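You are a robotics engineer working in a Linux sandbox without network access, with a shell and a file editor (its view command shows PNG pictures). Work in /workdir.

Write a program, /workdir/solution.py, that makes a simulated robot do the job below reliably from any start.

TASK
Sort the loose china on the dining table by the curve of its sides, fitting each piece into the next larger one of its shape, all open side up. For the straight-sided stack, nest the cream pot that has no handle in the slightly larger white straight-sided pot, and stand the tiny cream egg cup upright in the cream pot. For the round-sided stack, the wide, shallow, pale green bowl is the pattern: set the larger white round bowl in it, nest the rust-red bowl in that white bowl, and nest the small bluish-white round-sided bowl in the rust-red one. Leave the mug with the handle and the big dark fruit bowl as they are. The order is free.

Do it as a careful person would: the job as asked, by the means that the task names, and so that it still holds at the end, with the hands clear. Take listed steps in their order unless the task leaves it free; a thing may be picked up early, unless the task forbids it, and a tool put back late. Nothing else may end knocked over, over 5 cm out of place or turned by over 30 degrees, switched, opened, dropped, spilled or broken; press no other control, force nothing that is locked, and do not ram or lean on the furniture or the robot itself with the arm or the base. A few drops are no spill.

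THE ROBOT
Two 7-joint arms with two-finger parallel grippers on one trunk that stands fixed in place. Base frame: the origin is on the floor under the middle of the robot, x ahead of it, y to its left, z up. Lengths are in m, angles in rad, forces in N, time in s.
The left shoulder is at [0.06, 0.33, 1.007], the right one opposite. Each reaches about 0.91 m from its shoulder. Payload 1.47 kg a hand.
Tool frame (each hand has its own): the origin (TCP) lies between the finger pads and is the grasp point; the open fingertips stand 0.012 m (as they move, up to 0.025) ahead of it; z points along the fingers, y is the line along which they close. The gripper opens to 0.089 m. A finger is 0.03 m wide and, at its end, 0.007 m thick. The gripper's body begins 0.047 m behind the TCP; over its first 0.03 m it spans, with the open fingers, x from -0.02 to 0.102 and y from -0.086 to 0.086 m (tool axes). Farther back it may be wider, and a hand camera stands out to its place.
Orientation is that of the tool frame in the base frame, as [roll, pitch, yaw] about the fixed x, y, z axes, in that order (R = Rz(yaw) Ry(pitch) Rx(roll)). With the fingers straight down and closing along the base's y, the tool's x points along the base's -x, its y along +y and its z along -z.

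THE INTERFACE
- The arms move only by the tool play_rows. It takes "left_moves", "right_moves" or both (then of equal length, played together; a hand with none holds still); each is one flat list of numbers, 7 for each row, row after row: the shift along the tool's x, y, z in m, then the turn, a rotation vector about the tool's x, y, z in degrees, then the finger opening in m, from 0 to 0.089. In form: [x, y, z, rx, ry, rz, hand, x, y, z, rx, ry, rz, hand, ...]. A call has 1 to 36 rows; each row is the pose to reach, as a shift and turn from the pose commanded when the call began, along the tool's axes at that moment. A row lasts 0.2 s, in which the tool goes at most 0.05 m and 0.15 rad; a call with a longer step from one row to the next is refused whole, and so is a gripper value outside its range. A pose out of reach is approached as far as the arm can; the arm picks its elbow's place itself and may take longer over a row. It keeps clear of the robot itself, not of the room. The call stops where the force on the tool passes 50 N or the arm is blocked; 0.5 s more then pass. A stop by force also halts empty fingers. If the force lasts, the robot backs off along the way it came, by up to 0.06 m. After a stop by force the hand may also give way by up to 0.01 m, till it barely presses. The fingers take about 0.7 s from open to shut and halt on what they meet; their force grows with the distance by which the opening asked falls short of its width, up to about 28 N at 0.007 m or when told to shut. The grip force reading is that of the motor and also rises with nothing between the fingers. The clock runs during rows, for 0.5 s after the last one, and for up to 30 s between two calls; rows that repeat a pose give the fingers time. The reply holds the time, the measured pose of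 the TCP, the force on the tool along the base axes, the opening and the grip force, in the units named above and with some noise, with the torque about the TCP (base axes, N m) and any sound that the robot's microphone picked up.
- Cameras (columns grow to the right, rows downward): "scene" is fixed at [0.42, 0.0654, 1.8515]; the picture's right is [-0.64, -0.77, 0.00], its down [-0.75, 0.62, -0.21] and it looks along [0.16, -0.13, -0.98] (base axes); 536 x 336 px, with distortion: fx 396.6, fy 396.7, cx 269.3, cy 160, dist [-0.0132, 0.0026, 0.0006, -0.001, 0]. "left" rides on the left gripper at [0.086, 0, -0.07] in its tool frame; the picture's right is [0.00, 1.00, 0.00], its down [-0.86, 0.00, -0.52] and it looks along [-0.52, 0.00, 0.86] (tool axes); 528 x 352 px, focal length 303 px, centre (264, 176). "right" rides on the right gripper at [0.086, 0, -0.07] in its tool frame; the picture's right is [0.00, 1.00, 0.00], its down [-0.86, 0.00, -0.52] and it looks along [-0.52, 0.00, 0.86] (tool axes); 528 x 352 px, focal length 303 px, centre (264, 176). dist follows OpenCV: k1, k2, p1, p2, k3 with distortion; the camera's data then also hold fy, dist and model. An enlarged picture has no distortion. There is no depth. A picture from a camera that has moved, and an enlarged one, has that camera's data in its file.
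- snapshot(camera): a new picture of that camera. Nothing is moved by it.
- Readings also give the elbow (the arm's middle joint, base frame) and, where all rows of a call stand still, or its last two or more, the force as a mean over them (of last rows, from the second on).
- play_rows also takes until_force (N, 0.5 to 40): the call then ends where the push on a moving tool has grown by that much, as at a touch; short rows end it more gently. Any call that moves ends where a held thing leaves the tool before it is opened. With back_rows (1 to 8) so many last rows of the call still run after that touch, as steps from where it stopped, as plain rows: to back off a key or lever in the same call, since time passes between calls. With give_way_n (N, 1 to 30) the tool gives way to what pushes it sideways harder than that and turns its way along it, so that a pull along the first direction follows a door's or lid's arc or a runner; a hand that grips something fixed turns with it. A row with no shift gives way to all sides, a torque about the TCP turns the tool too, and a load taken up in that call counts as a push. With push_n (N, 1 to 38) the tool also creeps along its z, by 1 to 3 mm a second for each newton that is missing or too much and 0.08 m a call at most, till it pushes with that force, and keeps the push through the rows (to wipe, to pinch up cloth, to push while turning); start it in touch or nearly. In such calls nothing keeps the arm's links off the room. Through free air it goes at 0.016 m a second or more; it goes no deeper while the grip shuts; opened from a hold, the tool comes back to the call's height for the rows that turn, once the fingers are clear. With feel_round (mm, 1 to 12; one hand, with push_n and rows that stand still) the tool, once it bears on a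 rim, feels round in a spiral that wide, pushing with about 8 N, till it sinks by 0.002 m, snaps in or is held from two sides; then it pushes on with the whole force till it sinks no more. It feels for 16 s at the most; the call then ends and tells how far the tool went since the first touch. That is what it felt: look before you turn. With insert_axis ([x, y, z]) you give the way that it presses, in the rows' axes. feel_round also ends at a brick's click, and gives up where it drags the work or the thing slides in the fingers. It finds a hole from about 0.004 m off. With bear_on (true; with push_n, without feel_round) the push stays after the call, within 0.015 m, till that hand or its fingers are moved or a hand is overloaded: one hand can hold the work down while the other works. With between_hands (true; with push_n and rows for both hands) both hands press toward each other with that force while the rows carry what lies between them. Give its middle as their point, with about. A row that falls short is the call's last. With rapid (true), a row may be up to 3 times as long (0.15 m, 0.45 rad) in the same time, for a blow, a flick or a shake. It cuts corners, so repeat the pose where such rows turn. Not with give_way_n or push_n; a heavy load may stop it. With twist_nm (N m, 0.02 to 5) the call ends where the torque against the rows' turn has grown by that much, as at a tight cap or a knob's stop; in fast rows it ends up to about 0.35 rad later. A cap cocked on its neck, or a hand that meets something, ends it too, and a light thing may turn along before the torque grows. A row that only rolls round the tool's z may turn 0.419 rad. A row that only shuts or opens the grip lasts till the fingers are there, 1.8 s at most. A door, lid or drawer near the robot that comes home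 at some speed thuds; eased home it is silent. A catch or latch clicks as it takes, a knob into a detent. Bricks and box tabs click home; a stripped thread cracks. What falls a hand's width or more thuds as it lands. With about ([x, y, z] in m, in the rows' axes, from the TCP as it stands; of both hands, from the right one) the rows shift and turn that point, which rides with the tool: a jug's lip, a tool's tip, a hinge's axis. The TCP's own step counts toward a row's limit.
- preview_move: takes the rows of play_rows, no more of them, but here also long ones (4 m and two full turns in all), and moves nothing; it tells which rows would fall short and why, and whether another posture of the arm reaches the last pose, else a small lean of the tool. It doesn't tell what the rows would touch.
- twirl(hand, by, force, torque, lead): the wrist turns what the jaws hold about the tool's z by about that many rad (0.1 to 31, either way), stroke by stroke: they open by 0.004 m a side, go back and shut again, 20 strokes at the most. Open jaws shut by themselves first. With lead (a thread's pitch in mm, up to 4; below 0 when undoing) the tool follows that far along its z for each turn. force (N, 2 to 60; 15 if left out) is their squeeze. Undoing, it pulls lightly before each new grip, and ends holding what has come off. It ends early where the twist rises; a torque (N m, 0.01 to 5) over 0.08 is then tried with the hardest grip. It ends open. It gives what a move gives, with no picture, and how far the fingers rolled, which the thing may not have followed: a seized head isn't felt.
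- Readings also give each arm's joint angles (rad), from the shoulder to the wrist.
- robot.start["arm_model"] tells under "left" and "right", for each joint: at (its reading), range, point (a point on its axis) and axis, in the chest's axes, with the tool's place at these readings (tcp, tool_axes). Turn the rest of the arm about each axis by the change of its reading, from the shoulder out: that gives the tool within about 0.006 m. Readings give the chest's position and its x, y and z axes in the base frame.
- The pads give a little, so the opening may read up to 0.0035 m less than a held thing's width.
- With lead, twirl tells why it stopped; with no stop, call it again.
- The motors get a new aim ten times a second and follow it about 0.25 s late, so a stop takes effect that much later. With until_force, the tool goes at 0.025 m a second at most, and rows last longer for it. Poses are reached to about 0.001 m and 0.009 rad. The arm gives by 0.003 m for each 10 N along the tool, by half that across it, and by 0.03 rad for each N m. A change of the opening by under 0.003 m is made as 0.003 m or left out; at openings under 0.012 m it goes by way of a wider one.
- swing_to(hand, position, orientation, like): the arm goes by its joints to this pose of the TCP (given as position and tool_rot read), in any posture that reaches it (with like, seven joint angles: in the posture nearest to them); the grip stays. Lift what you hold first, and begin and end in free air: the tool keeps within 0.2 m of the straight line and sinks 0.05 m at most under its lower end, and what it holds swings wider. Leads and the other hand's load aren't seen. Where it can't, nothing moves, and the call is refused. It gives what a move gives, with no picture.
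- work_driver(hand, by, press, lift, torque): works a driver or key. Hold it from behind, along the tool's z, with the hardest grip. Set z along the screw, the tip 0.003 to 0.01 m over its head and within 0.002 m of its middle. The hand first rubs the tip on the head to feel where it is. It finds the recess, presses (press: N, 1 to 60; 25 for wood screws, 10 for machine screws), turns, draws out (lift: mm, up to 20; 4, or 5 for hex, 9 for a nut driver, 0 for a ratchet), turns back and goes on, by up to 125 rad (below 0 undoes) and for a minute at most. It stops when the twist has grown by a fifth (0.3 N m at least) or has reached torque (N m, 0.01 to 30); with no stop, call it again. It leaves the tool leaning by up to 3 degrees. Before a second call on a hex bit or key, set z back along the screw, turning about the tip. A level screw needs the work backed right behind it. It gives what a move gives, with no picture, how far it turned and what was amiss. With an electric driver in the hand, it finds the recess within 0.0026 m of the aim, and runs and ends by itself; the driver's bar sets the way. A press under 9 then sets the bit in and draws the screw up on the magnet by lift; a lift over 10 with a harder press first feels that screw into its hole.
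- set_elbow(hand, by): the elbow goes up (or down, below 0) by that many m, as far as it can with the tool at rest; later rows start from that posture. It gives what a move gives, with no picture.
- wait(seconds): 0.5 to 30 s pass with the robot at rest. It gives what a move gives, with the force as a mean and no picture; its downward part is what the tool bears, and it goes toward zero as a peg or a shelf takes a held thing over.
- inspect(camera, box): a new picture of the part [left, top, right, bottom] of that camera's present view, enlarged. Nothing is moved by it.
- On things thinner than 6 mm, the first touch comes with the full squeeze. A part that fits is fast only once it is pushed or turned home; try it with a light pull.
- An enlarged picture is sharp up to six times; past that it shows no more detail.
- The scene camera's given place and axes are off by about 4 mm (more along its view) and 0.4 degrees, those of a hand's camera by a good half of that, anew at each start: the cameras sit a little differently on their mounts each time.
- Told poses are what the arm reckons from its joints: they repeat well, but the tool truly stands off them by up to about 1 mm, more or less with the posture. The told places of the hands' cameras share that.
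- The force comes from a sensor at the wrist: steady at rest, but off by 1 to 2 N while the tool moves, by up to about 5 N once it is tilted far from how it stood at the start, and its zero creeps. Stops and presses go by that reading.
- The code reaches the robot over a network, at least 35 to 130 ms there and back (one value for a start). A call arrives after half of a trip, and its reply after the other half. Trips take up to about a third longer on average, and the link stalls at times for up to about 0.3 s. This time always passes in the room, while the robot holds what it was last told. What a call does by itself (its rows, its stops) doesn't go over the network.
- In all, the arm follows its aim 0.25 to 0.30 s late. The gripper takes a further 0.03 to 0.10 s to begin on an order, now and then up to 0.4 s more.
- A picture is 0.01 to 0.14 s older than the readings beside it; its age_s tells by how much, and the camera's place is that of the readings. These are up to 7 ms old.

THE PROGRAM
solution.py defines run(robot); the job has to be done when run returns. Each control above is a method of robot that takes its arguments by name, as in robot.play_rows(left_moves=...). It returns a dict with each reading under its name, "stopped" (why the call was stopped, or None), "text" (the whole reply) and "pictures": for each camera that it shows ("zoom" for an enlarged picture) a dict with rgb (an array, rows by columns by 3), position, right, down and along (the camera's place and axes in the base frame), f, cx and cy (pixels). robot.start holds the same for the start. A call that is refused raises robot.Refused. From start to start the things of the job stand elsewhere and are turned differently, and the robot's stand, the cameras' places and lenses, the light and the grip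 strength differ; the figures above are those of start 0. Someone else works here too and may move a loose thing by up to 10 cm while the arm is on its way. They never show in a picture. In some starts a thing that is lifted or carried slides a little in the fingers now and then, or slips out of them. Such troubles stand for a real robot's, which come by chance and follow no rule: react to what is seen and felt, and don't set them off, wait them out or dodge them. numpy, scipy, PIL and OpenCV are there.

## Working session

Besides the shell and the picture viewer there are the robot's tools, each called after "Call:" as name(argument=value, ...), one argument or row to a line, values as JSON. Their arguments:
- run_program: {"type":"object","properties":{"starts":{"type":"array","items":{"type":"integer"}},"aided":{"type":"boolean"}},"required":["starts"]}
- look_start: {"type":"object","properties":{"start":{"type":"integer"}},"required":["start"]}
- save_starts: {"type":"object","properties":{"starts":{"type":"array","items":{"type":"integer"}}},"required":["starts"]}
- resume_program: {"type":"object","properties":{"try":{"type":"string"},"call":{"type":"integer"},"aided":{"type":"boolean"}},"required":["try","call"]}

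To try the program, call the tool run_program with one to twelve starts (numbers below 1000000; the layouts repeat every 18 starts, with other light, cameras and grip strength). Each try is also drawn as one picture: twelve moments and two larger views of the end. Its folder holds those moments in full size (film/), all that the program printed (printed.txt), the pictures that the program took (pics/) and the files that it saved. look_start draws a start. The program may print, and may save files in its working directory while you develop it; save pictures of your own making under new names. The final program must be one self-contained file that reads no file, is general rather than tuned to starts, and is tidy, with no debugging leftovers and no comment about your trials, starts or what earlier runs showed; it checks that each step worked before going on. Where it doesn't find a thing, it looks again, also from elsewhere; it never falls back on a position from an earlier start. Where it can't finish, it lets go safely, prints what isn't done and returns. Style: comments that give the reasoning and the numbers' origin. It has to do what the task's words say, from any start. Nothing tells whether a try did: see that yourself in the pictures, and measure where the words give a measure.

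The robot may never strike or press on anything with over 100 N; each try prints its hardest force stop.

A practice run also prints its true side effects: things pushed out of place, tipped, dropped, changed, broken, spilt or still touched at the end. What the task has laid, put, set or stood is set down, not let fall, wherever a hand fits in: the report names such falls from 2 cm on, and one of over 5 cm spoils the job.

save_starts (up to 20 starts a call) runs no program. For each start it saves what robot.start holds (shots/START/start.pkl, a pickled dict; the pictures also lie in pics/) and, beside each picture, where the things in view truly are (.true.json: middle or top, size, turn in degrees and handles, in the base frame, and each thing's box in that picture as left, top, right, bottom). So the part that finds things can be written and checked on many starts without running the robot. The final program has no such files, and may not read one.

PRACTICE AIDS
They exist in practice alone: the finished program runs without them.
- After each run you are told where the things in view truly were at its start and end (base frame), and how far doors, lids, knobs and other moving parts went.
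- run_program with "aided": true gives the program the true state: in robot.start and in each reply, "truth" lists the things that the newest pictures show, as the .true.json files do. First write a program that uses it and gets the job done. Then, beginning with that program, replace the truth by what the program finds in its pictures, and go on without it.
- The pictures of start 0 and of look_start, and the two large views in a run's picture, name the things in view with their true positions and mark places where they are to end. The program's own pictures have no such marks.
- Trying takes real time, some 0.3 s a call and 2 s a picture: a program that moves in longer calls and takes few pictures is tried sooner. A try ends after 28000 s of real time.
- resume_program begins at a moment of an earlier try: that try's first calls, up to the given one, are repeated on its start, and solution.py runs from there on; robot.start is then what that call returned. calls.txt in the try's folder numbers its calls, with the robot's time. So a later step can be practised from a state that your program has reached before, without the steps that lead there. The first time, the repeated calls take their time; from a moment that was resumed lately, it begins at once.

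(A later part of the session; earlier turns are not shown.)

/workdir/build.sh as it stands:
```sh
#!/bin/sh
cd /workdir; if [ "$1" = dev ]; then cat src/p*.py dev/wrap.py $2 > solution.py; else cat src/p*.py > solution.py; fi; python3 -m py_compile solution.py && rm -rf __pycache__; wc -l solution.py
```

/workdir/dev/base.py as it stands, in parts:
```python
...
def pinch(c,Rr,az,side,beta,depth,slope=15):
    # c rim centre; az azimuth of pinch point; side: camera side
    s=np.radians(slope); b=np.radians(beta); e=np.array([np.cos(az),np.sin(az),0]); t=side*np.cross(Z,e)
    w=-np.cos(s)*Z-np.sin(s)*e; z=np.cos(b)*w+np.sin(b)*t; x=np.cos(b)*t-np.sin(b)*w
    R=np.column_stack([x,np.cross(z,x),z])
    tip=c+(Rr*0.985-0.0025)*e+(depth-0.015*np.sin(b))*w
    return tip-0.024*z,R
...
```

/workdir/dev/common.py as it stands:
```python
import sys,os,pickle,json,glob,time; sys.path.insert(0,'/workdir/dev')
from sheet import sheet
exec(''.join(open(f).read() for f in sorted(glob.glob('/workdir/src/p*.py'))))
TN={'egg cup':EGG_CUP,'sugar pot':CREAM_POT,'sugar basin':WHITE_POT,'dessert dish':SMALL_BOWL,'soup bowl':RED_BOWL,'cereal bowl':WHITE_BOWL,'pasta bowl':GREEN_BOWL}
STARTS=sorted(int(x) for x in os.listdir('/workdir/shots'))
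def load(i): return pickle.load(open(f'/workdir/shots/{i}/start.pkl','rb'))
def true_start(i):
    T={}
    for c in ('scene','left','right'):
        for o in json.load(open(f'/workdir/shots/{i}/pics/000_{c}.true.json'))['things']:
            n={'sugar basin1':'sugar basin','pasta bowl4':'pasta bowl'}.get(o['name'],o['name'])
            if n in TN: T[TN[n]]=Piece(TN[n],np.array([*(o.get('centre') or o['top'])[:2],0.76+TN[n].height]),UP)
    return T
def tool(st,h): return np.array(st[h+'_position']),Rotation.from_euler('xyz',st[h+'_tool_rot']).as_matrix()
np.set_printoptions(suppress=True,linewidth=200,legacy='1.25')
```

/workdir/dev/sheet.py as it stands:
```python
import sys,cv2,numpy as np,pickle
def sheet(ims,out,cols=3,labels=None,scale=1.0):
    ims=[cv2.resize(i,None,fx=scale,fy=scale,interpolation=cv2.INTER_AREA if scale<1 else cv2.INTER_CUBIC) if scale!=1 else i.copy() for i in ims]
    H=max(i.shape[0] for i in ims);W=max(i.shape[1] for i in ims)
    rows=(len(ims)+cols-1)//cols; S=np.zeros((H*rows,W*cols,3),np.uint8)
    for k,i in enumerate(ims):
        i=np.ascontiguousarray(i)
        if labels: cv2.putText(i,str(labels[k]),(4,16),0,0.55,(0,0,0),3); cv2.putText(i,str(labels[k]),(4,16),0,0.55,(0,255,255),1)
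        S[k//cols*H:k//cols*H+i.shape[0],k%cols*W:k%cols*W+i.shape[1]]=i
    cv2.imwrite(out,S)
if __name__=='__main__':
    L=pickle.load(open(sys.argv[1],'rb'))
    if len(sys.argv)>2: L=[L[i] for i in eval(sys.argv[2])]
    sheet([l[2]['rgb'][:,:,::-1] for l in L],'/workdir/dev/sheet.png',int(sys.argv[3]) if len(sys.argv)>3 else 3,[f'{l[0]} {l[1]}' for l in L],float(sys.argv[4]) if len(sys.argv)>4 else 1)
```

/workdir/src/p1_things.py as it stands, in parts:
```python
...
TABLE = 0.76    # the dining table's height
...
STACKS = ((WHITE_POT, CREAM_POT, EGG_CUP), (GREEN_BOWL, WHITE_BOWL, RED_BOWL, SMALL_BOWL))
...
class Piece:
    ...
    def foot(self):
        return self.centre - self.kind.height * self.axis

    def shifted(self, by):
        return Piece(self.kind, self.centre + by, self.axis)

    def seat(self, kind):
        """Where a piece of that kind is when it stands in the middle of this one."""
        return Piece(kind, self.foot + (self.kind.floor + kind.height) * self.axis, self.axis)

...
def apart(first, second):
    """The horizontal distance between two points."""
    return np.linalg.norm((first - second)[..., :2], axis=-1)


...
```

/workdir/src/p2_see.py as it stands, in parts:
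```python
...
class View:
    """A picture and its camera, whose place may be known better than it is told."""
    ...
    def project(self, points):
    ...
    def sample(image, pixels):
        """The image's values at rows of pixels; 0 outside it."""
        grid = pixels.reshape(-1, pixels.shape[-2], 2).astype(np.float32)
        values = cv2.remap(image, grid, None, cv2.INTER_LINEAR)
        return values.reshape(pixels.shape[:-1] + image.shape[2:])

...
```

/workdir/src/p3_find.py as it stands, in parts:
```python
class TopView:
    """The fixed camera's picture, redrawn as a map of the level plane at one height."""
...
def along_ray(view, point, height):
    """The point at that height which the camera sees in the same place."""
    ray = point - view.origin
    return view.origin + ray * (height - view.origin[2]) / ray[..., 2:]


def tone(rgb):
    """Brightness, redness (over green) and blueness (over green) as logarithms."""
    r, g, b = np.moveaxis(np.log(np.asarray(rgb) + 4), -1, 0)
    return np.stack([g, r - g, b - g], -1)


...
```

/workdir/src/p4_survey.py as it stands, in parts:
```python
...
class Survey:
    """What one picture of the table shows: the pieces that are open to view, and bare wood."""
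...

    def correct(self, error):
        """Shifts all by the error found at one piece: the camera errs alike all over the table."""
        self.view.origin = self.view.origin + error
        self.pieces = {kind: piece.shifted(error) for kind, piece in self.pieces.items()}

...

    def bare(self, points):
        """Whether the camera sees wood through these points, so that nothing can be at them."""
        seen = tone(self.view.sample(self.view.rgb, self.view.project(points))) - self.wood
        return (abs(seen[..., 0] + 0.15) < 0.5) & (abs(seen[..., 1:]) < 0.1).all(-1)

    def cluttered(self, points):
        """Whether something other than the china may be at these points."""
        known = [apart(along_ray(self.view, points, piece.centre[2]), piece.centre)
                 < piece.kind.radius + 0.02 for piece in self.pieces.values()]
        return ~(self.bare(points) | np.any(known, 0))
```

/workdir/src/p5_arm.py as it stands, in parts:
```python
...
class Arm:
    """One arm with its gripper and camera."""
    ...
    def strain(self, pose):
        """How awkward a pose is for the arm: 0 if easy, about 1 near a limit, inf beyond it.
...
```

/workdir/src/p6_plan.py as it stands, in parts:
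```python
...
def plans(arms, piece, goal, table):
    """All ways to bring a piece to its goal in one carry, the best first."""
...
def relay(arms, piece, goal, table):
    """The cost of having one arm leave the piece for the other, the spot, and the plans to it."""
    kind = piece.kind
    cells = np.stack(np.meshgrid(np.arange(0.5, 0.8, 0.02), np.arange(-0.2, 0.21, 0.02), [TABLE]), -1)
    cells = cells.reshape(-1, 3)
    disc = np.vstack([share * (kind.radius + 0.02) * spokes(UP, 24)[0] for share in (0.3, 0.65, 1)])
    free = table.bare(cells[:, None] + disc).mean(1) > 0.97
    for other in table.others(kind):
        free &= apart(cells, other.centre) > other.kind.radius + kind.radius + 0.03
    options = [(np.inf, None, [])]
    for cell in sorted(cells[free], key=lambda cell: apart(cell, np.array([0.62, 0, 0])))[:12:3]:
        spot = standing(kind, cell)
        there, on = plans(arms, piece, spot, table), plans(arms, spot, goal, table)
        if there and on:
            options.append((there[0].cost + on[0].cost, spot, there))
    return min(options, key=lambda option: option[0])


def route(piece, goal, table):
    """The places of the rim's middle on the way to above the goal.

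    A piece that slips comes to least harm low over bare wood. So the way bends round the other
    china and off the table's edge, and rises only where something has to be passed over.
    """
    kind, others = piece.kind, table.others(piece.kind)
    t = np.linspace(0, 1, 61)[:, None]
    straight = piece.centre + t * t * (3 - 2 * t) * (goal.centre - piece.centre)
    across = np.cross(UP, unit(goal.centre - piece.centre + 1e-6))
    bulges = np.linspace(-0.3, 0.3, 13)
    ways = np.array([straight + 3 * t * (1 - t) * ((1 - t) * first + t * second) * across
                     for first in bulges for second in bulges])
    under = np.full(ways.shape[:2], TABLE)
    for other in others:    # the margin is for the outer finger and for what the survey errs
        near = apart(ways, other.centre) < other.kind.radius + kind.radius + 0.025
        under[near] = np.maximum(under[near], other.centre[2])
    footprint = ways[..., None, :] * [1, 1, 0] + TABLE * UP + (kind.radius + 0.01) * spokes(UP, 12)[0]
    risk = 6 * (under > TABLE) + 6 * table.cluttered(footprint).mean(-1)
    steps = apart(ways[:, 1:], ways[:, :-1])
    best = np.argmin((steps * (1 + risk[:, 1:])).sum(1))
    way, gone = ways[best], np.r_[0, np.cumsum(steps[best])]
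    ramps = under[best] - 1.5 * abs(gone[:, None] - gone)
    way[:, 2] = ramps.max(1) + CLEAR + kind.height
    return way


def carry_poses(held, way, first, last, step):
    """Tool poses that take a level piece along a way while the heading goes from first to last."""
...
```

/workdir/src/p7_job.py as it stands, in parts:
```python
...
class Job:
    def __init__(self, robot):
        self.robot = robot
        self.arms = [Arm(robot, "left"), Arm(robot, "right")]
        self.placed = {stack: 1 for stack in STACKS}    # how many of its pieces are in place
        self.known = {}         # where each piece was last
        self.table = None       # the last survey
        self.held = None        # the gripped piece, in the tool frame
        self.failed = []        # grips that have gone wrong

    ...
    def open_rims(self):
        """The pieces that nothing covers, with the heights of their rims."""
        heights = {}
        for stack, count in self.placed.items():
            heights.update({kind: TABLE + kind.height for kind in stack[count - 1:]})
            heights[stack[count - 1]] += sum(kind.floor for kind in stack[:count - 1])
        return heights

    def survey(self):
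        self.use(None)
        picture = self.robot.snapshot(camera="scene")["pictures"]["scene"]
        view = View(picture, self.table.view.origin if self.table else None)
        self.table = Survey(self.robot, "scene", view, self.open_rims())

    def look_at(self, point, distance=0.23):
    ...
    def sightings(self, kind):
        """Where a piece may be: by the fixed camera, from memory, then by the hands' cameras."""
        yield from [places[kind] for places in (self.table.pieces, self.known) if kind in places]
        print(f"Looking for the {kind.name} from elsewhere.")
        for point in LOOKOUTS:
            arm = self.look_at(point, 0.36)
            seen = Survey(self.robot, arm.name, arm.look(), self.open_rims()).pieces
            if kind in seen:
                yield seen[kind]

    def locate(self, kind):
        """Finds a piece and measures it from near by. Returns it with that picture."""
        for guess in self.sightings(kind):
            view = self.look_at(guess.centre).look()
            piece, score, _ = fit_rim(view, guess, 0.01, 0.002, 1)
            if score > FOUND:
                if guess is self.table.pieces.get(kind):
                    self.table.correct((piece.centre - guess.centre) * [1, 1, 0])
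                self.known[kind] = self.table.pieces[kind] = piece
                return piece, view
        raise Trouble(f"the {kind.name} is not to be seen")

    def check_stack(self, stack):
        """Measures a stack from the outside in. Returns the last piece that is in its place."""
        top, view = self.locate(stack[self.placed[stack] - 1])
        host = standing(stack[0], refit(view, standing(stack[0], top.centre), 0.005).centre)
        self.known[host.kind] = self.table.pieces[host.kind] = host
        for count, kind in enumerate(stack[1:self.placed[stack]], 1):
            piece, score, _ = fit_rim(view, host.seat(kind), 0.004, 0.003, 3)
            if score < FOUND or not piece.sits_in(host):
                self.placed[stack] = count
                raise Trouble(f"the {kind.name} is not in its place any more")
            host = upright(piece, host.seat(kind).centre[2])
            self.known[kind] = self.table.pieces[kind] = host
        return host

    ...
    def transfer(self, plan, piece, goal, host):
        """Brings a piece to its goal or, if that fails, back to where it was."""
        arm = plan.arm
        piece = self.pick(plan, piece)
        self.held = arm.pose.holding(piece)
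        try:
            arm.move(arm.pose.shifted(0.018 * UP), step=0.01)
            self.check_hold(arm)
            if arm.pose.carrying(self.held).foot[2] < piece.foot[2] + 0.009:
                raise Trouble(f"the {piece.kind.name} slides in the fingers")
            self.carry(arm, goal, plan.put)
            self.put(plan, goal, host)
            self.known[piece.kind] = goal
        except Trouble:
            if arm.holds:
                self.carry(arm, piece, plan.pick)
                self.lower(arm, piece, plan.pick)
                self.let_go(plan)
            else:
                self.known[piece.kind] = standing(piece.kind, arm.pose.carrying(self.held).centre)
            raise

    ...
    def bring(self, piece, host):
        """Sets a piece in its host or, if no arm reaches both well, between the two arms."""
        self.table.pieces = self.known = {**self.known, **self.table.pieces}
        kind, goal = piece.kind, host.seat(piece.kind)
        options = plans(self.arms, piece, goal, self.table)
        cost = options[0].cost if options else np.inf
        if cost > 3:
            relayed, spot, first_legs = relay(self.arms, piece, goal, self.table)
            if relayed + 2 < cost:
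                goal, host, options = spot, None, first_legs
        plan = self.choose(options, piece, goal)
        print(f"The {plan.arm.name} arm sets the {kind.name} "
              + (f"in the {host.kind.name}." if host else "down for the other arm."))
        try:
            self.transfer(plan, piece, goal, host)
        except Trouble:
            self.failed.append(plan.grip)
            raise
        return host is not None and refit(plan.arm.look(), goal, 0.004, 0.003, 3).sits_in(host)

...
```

```bash
cd /workdir/dev && cat > t_route.py <<'E'
from common import *
class FakeRobot:
    def __init__(s,i): s.start=load(i)
r=FakeRobot(0); arms=[Arm(r,'left'),Arm(r,'right')]; ims=[]
for i in range(0,18):
    s=load(i); v=View(s['pictures']['scene']); t=TopView(v,0.80); T=true_start(i)
    def mk(P):
        tb=Survey.__new__(Survey); tb.view=v; tb.pieces=P
        ahead=(abs(t.points[...,0]-0.75)<0.2)&(abs(t.points[...,1])<0.35); tb.wood=tone(np.median(t.rgb[ahead&t.rgb.any(2)],0)); return tb
    t0=mk(dict(T)); tb=mk(T); tb.bare=lambda p:~t0.cluttered(p)
    img=np.uint8(t.rgb[:,:,::-1]).copy(); out=f'{i:2d} '; c0=time.time()
    def px(p): c=(p[:2]-t.CORNER)/t.PITCH; return (int(c[1]),int(c[0]))
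    for st in STACKS:
        for host,k in zip(st,st[1:]):
            goal=T[host].seat(k); P=plans(arms,T[k],goal,tb); legs=[(T[k],goal,P)]; cost=P[0].cost if P else np.inf
            if cost>3:
                c,spot,first=relay(arms,T[k],goal,tb)
                if c+2<cost: legs=[(T[k],spot,first),(spot,goal,plans(arms,spot,goal,tb))]
            for a,b,P in legs:
                w=route(a,b,tb); p=P[0]; cp=carry_poses(p.pinch.held,w,p.pick,p.put,0.022)
                st_=max(np.linalg.norm(x.position-y.position) for x,y in zip(cp,cp[1:])); ro=max(Rotation.from_matrix(x.rotation.T@y.rotation).magnitude() for x,y in zip(cp,cp[1:]))
                out+=f"|{k.name[:3]} {p.arm.name[0]}{np.degrees(p.pinch.slant):2.0f} c{p.cost:.1f} n{len(carry_poses(p.pinch.held,w,p.pick,p.put,0.06))} s{max(p.arm.strain(x) for x in cp):.1f}"
                assert st_<0.045 and ro<0.14,(st_,ro)
                for q in w: cv2.circle(img,px(q),1,(255,0,0) if q[2]-k.height<0.80 else (255,0,255),-1)
            T[k]=goal
    print(out,round(time.time()-c0)); ims.append(img[70:330,170:550][::-1,::-1])
sheet(ims[:12],'sheet.png',4,list(range(18)),1)
E
python3 t_route.py
```

```text
 0 |cre r 0 c0.5 n7 s0.1|egg r 0 c1.0 n6 s0.7|whi l 0 c0.6 n11 s0.0|rus l 0 c0.6 n8 s0.0|sma r 0 c0.6 n10 s0.0|sma l 0 c0.4 n8 s0.1 7
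 1 |cre r10 c2.4 n5 s0.8|egg r15 c3.1 n6 s0.8|whi r20 c4.1 n13 s0.8|rus l25 c4.5 n8 s0.8|sma r30 c5.6 n11 sinf 19
 2 |cre r15 c3.0 n8 s0.7|egg r20 c3.4 n7 s0.6|whi l 0 c0.8 n9 s0.0|rus l 0 c0.4 n8 s0.0|sma r 0 c0.3 n11 s0.0|sma l 0 c0.7 n9 s0.1 11
 3 |cre r15 c2.7 n8 s0.6|egg r20 c3.3 n6 s0.4|whi l 0 c0.7 n9 s0.0|rus l 0 c0.5 n7 s0.0|sma r 0 c0.5 n8 s0.0|sma l 0 c0.5 n7 s0.1 10
 4 |cre l 0 c0.8 n6 s0.5|egg l10 c2.1 n6 s0.5|whi l 0 c0.3 n12 s0.0|rus l 0 c0.7 n6 s0.1|sma r 0 c1.1 n8 s0.8|sma l 0 c0.4 n10 s0.0 6
 5 |cre r 0 c0.5 n6 s0.2|egg r 0 c1.3 n6 s0.8|whi l 0 c0.4 n11 s0.1|rus l 0 c0.4 n9 s0.0|sma r 0 c0.2 n8 s0.0|sma l 0 c0.6 n8 s0.1 7
 6 |cre r 0 c0.7 n6 s0.3|egg r 0 c1.5 n8 s0.9|whi l 0 c0.3 n11 s0.0|rus l 0 c0.7 n8 s0.0|sma r 0 c0.5 n10 s0.2|sma l 0 c0.6 n7 s0.3 7
 7 |cre r10 c2.3 n9 s0.8|egg r15 c2.8 n4 s0.8|whi l 0 c0.5 n9 s0.0|rus l 0 c0.6 n8 s0.0|sma r 0 c0.3 n8 s0.0|sma l 0 c0.6 n7 s0.3 7
 8 |cre r15 c2.7 n6 s0.6|egg r20 c3.4 n7 s0.4|whi r 0 c0.9 n12 s0.3|rus l 0 c1.1 n9 s0.6|sma r10 c2.7 n12 s0.9 8
 9 |cre r 0 c0.5 n6 s0.2|egg r 0 c1.1 n7 s0.8|whi l 0 c0.8 n12 s0.4|rus l 0 c0.7 n9 s0.0|sma r 0 c0.3 n8 s0.0|sma l 0 c0.7 n8 s0.1 7
10 |cre r20 c3.4 n7 s0.7|egg r20 c3.8 n8 s0.9|whi l 0 c0.7 n11 s0.0|rus l 0 c0.5 n8 s0.0|sma r 0 c0.3 n7 s0.0|sma l 0 c0.4 n8 s0.0 18
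11 |cre r15 c3.2 n4 s0.9|egg r20 c3.6 n7 s0.7|whi l 0 c0.9 n12 s0.2|rus l 0 c0.9 n7 s0.0|sma r 0 c0.5 n5 s0.0|sma l 0 c0.7 n11 s0.0 11
12 |cre r 0 c1.3 n7 s0.9|egg r15 c2.5 n5 s0.5|whi r 0 c0.0 n4 s0.0|whi l 0 c1.4 n10 s0.8|rus l15 c3.1 n8 s0.9|sma r10 c2.8 n10 s0.8|sma l20 c3.8 n7 s0.9 12
13 |cre r 0 c0.6 n7 s0.3|egg r 0 c1.3 n8 s0.9|whi l 0 c0.7 n10 s0.0|rus l 0 c0.5 n9 s0.0|sma r 0 c0.7 n9 s0.1|sma l 0 c0.7 n8 s0.1 7
14 |cre r 5 c2.1 n6 s0.9|egg r15 c3.2 n8 s0.6|whi l 0 c1.5 n10 s0.4|rus l 0 c1.0 n8 s0.2|sma r 0 c0.4 n9 s0.0|sma l 0 c1.2 n9 s0.5 12
15 |cre l20 c3.5 n7 s0.8|egg l25 c4.0 n7 s0.6|whi l 0 c0.6 n11 s0.2|rus l 0 c0.3 n8 s0.0|sma r 0 c1.1 n8 s0.2|sma l 0 c0.3 n9 s0.0 19
16 |cre r 5 c1.8 n7 s0.9|egg r15 c2.8 n7 s0.6|whi l 0 c0.6 n10 s0.0|rus l 0 c0.6 n7 s0.0|sma r 0 c0.3 n9 s0.0|sma l 0 c0.7 n7 s0.3 7
17 |cre r 0 c0.5 n7 s0.1|egg r 0 c1.5 n7 s0.7|whi r 0 c0.8 n12 s0.2|rus l 0 c1.0 n9 s0.6|sma r10 c3.0 n13 s0.9 7
```

View /workdir/dev/sheet.png

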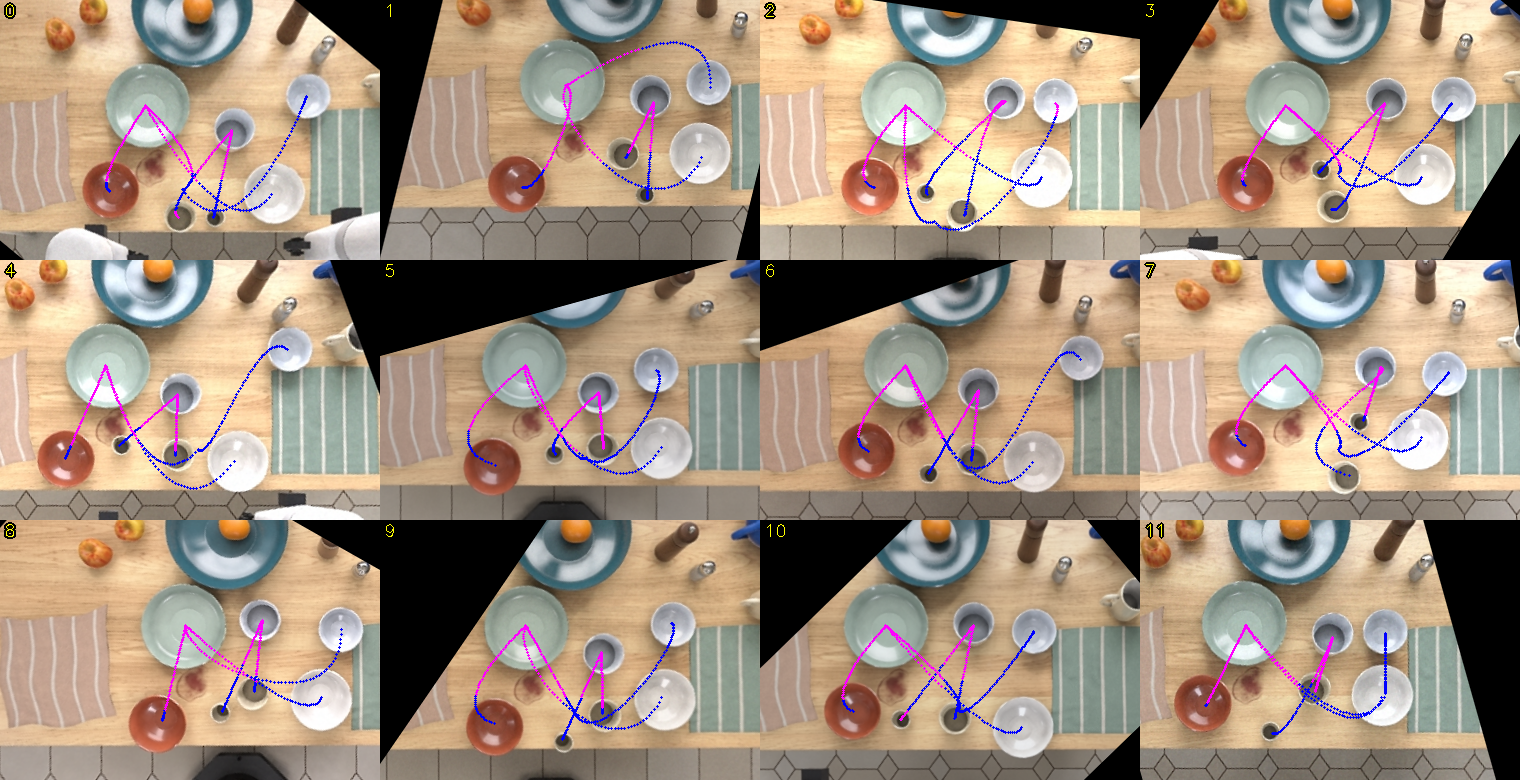

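```bash
cd /workdir/dev && cat > t_edge.py <<'E'
from common import *
out=[]
for i in STARTS:
    s=load(i); v=View(s['pictures']['scene']); t=TopView(v,TABLE); T=true_start(i)
    tb=Survey.__new__(Survey); tb.view=v
    ahead=(abs(t.points[...,0]-0.75)<0.2)&(abs(t.points[...,1])<0.35); tb.wood=tone(np.median(t.rgb[ahead&t.rgb.any(2)],0))
    P=t.points[:,240:480]; b=tb.bare(P).mean(1); x=P[:,0,0]
    e=x[np.argmax(b>0.3)]; fl=tone(np.median(t.rgb[(x>e-.08)&(x<e-.02),240:480].reshape(-1,3),0))-tb.wood
    print(i,i%18,'edge %.3f'%e,'floor bare %.2f'%b[(x<e-.015)].max(),'table %.2f'%b[(x>e+.01)&(x<e+.15)].min(),fl.round(2),'front piece %.3f'%(min(p.centre[0]-p.kind.base for p in T.values())-e))
E
python3 t_edge.py | awk 'NR<=18 || NR%2==0'
```

```text
0 0 edge 0.305 floor bare 0.20 table 0.22 [-0.58 -0.05  0.12] front piece 0.196
1 1 edge 0.383 floor bare 0.23 table 0.35 [-0.29 -0.08  0.11] front piece 0.179
2 2 edge 0.405 floor bare 0.15 table 0.44 [-0.77 -0.06  0.13] front piece 0.100
3 3 edge 0.365 floor bare 0.14 table 0.23 [-0.64 -0.05  0.12] front piece 0.156
4 4 edge 0.297 floor bare 0.24 table 0.33 [-0.46 -0.02  0.09] front piece 0.243
5 5 edge 0.432 floor bare 0.19 table 0.39 [-0.35 -0.06  0.12] front piece 0.102
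6 6 edge 0.345 floor bare 0.10 table 0.14 [-0.42 -0.06  0.12] front piece 0.178
7 7 edge 0.325 floor bare 0.21 table 0.42 [-0.13 -0.05  0.1 ] front piece 0.180
8 8 edge 0.492 floor bare 0.05 table 0.58 [-0.28 -0.06  0.12] front piece 0.052
9 9 edge 0.473 floor bare 0.20 table 0.38 [-0.34 -0.05  0.12] front piece 0.035
10 10 edge 0.360 floor bare 0.10 table 0.32 [-0.32 -0.05  0.11] front piece 0.164
11 11 edge 0.305 floor bare 0.21 table 0.40 [-0.27 -0.04  0.09] front piece 0.220
12 12 edge 0.542 floor bare 0.09 table 0.56 [-0.37 -0.06  0.12] front piece 0.037
13 13 edge 0.365 floor bare 0.22 table 0.38 [-0.58 -0.04  0.11] front piece 0.154
14 14 edge 0.323 floor bare 0.26 table 0.32 [ 0.26 -0.11  0.2 ] front piece 0.186
15 15 edge 0.440 floor bare 0.12 table 0.37 [-0.29 -0.04  0.11] front piece 0.102
16 16 edge 0.432 floor bare 0.20 table 0.40 [-0.3  -0.05  0.12] front piece 0.099
17 17 edge 0.505 floor bare 0.09 table 0.55 [-0.41  0.01  0.12] front piece 0.017
101 11 edge 0.402 floor bare 0.18 table 0.37 [-0.88 -0.07  0.19] front piece 0.123
103 13 edge 0.323 floor bare 0.16 table 0.43 [-0.21 -0.08  0.12] front piece 0.197
105 15 edge 0.490 floor bare 0.24 table 0.29 [-0.34 -0.04  0.11] front piece 0.052
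107 17 edge 0.323 floor bare 0.17 table 0.13 [ 0.28 -0.12  0.18] front piece 0.200
109 1 edge 0.490 floor bare 0.26 table 0.48 [-0.33 -0.06  0.11] front piece 0.072
111 3 edge 0.292 floor bare 0.29 table 0.35 [ 0.04 -0.05  0.12] front piece 0.229
113 5 edge 0.422 floor bare 0.18 table 0.48 [-0.28 -0.05  0.11] front piece 0.112
115 7 edge 0.463 floor bare 0.08 table 0.37 [-0.29 -0.05  0.11] front piece 0.042
117 9 edge 0.307 floor bare 0.18 table 0.19 [-0.39 -0.06  0.12] front piece 0.201
119 11 edge 0.367 floor bare 0.28 table 0.24 [-0.19 -0.04  0.1 ] front piece 0.158
121 13 edge 0.340 floor bare 0.11 table 0.49 [-0.55 -0.06  0.16] front piece 0.179
123 15 edge 0.492 floor bare 0.15 table 0.37 [-0.4  -0.03  0.12] front piece 0.049
numpy/_core/fromnumeric.py:3860: RuntimeWarning: Mean of empty slice.
  return _methods._mean(a, axis=axis, dtype=dtype,
numpy/_core/_methods.py:136: RuntimeWarning: invalid value encountered in divide
  ret = um.true_divide(
Traceback (most recent call last):
  File "/workdir/dev/t_edge.py", line 9, in <module>
    print(i,i%18,'edge %.3f'%e,'floor bare %.2f'%b[(x<e-.015)].max(),'table %.2f'%b[(x>e+.01)&(x<e+.15)].min(),fl.round(2),'front piece %.3f'%(min(p.centre[0]-p.kind.base for p in T.values())-e))
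                                                 ~~~~~~~~~~~~~~~~~^^
ValueError: zero-size array to reduction operation maximum which has no identity
```

```bash
cd /workdir && python3 - <<'E'
import re
s=open('src/p4_survey.py').read()
s=s[:s.index('    def correct(self, error):')]+'''    def bare(self, points):
        """Whether the camera sees wood through these points, so that nothing can be at them."""
        seen = tone(self.view.sample(self.view.rgb, self.view.project(points))) - self.wood
        return (abs(seen[..., 0] + 0.15) < 0.5) & (abs(seen[..., 1:]) < 0.1).all(-1)


class Table:
    """What is known of the table and of the china on it."""

    def __init__(self):
        self.pieces = {}        # each as it was last seen
        self.survey = None      # the fixed camera's last
        self.front = np.inf     # the top reaches at least this near the robot: a piece stood there

    def take(self, survey):
        self.survey = survey
        self.pieces.update(survey.pieces)

    def note(self, piece):
        """Takes in a piece that a hand's camera has measured."""
        survey = self.survey
        rough = survey.pieces.pop(piece.kind, None)
        if rough and apart(rough.centre, piece.centre) < 0.03 and piece.tilt < 5:
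            # The fixed camera errs by up to 2 cm, but by much the same all over the table.
            error = (piece.centre - rough.centre) * [1, 1, 0]
            survey.view.origin = survey.view.origin + error
            survey.pieces = {kind: other.shifted(error) for kind, other in survey.pieces.items()}
            self.take(survey)
        self.pieces[piece.kind] = piece
        self.front = min(self.front, piece.foot[0] - piece.kind.base)

    def others(self, kind):
        return [piece for piece in self.pieces.values() if piece.kind is not kind]

    def cluttered(self, points):
        """Whether something other than the china may be at these points."""
        china = [apart(along_ray(self.survey.view, points, piece.centre[2]), piece.centre)
                 < piece.kind.radius + 0.02 for piece in self.pieces.values()]
        return ~(self.survey.bare(points) | np.any(china, 0))
'''
open('src/p4_survey.py','w').write(s)

s=open('src/p6_plan.py').read()
s=s.replace('''    free = table.bare(cells[:, None] + disc).mean(1) > 0.97
''','''    free = table.survey.bare(cells[:, None] + disc).mean(1) > 0.97
    free &= cells[:, 0] > table.front + kind.radius + 0.01
''')
s=s.replace('''    risk = 6 * (under > TABLE) + 6 * table.cluttered(footprint).mean(-1)
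''','''    brink = np.maximum(table.front + kind.base + 0.03 - ways[..., 0], 0) / 0.03
    beyond = ways[..., 0] > max(piece.centre[0], goal.centre[0]) + 0.005    # toward the end of reach
    risk = 4 * (under > TABLE) + 3 * table.cluttered(footprint).mean(-1) + 4 * brink + 20 * beyond
''')
open('src/p6_plan.py','w').write(s)

s=open('src/p7_job.py').read()
s=s.replace('''        self.known = {}         # where each piece was last
        self.table = None       # the last survey
''','''        self.table = Table()
''')
s=s.replace('''        view = View(picture, self.table.view.origin if self.table else None)
        self.table = Survey(self.robot, "scene", view, self.open_rims())
''','''        view = View(picture, self.table.survey and self.table.survey.view.origin)
        self.table.take(Survey(self.robot, "scene", view, self.open_rims()))
''')
s=s.replace('''        """Where a piece may be: by the fixed camera, from memory, then by the hands' cameras."""
        yield from [places[kind] for places in (self.table.pieces, self.known) if kind in places]
''','''        """Where a piece may be: where it was last seen, then wherever the hands' cameras see it."""
        if kind in self.table.pieces:
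            yield self.table.pieces[kind]
''')
s=s.replace('''                if guess is self.table.pieces.get(kind):
                    self.table.correct((piece.centre - guess.centre) * [1, 1, 0])
                self.known[kind] = self.table.pieces[kind] = piece
''','''                self.table.note(piece)
''')
s=s.replace("self.known[host.kind] = self.table.pieces[host.kind] = host","self.table.note(host)")
s=s.replace("self.known[kind] = self.table.pieces[kind] = host","self.table.note(host)")
s=s.replace("self.known[piece.kind] =","self.table.pieces[piece.kind] =")
s=s.replace("        self.table.pieces = self.known = {**self.known, **self.table.pieces}\n","")
open('src/p7_job.py','w').write(s)

s=open('dev/t_route.py').read()
s=s.replace("tb.view=v; tb.pieces=P","tb.view=v; tb.pieces={}").replace("0)); return tb","0)); t2=Table(); t2.survey=tb; t2.pieces=P; return t2").replace("tb.bare=lambda","tb.survey.bare=lambda").replace("goal=T[host].seat(k);","goal=T[host].seat(k); tb.note(T[k]);").replace("range(0,18)","range(0,12)")
open('dev/t_route.py','w').write(s)
E
cd dev && python3 t_route.py | cut -c1-170 | head -3
```

```text
 0 |cre r 0 c0.5 n7 s0.1|egg r 0 c1.0 n6 s0.7|whi l 0 c0.6 n11 s0.0|rus l 0 c0.6 n8 s0.0|sma r 0 c0.6 n10 s0.0|sma l 0 c0.4 n7 s0.1 6
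 1 |cre r10 c2.4 n5 s0.8|egg r15 c3.1 n6 s0.8|whi r20 c4.1 n12 s0.8|rus l25 c4.5 n8 s0.8|sma r30 c5.6 n13 s0.9 13
 2 |cre r15 c3.0 n8 s0.7|egg r20 c3.4 n7 s0.6|whi l 0 c0.8 n9 s0.0|rus l 0 c0.4 n8 s0.0|sma r 0 c0.4 n12 s0.0|sma l 0 c0.7 n8 s0.1 10
```

View /workdir/dev/sheet.png

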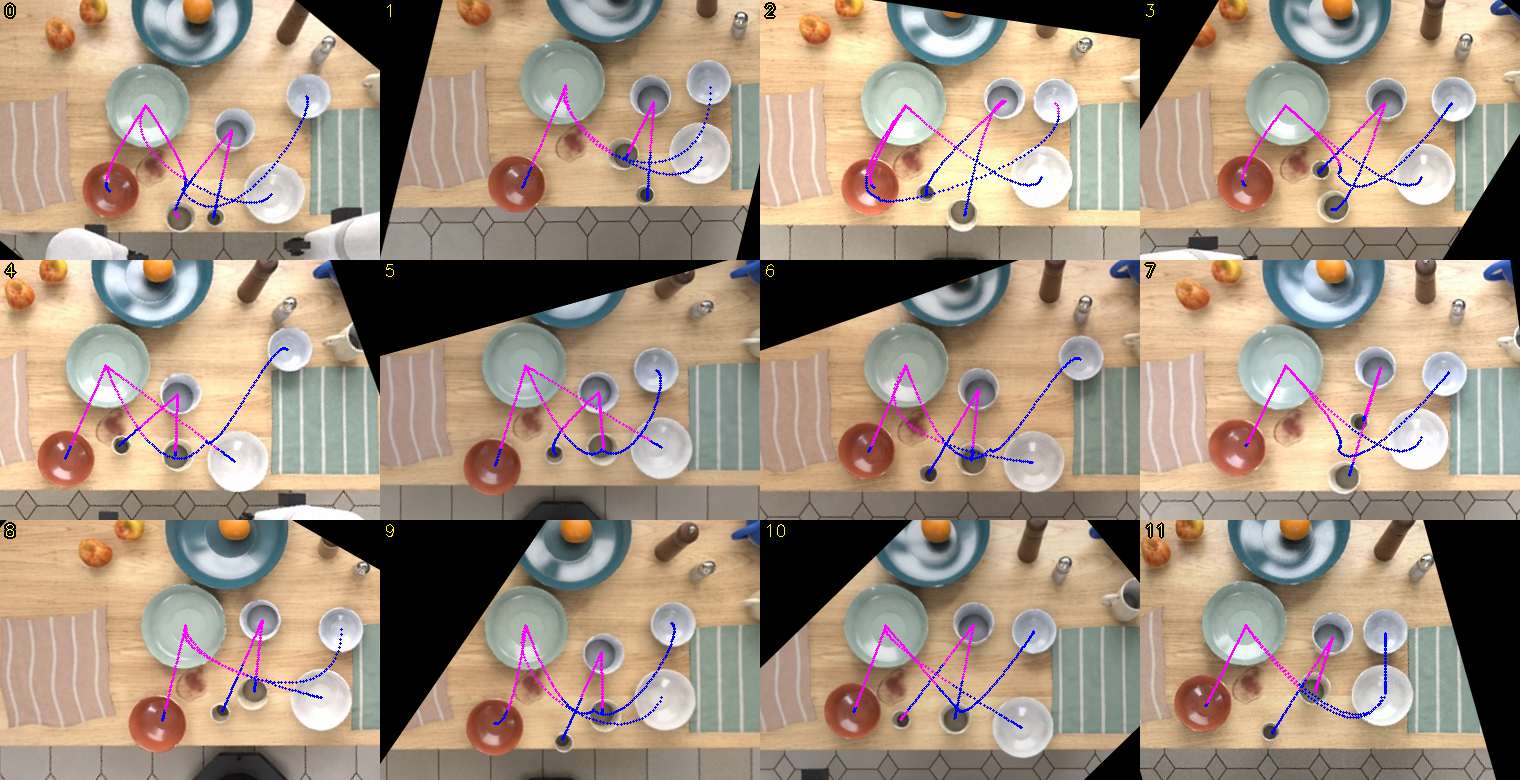

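```bash
cd /workdir && python3 - <<'E'
s=open('src/p6_plan.py').read()
s=s.replace('''    under = np.full(ways.shape[:2], TABLE)
    for other in others:    # the margin is for the outer finger and for what the survey errs
        near = apart(ways, other.centre) < other.kind.radius + kind.radius + 0.025
        under[near] = np.maximum(under[near], other.centre[2])
''','''    under, overlap = np.full(ways.shape[:2], TABLE), np.zeros(ways.shape[:2])
    for other in others:    # the margin is for the outer finger and for what the survey errs
        depth = other.kind.radius + kind.radius + 0.025 - apart(ways, other.centre)
        under = np.maximum(under, np.where(depth > 0, other.centre[2], TABLE))
        overlap = np.maximum(overlap, depth / 0.03)
''')
s=s.replace("risk = 4 * (under > TABLE) + 3 * table.cluttered(footprint).mean(-1) + 4 * brink + 20 * beyond","risk = 2 * (under > TABLE) + 4 * (overlap + brink) + 3 * table.cluttered(footprint).mean(-1) + 20 * beyond")
open('src/p6_plan.py','w').write(s)
E
./build.sh dev
```

```text
1123 solution.py
```

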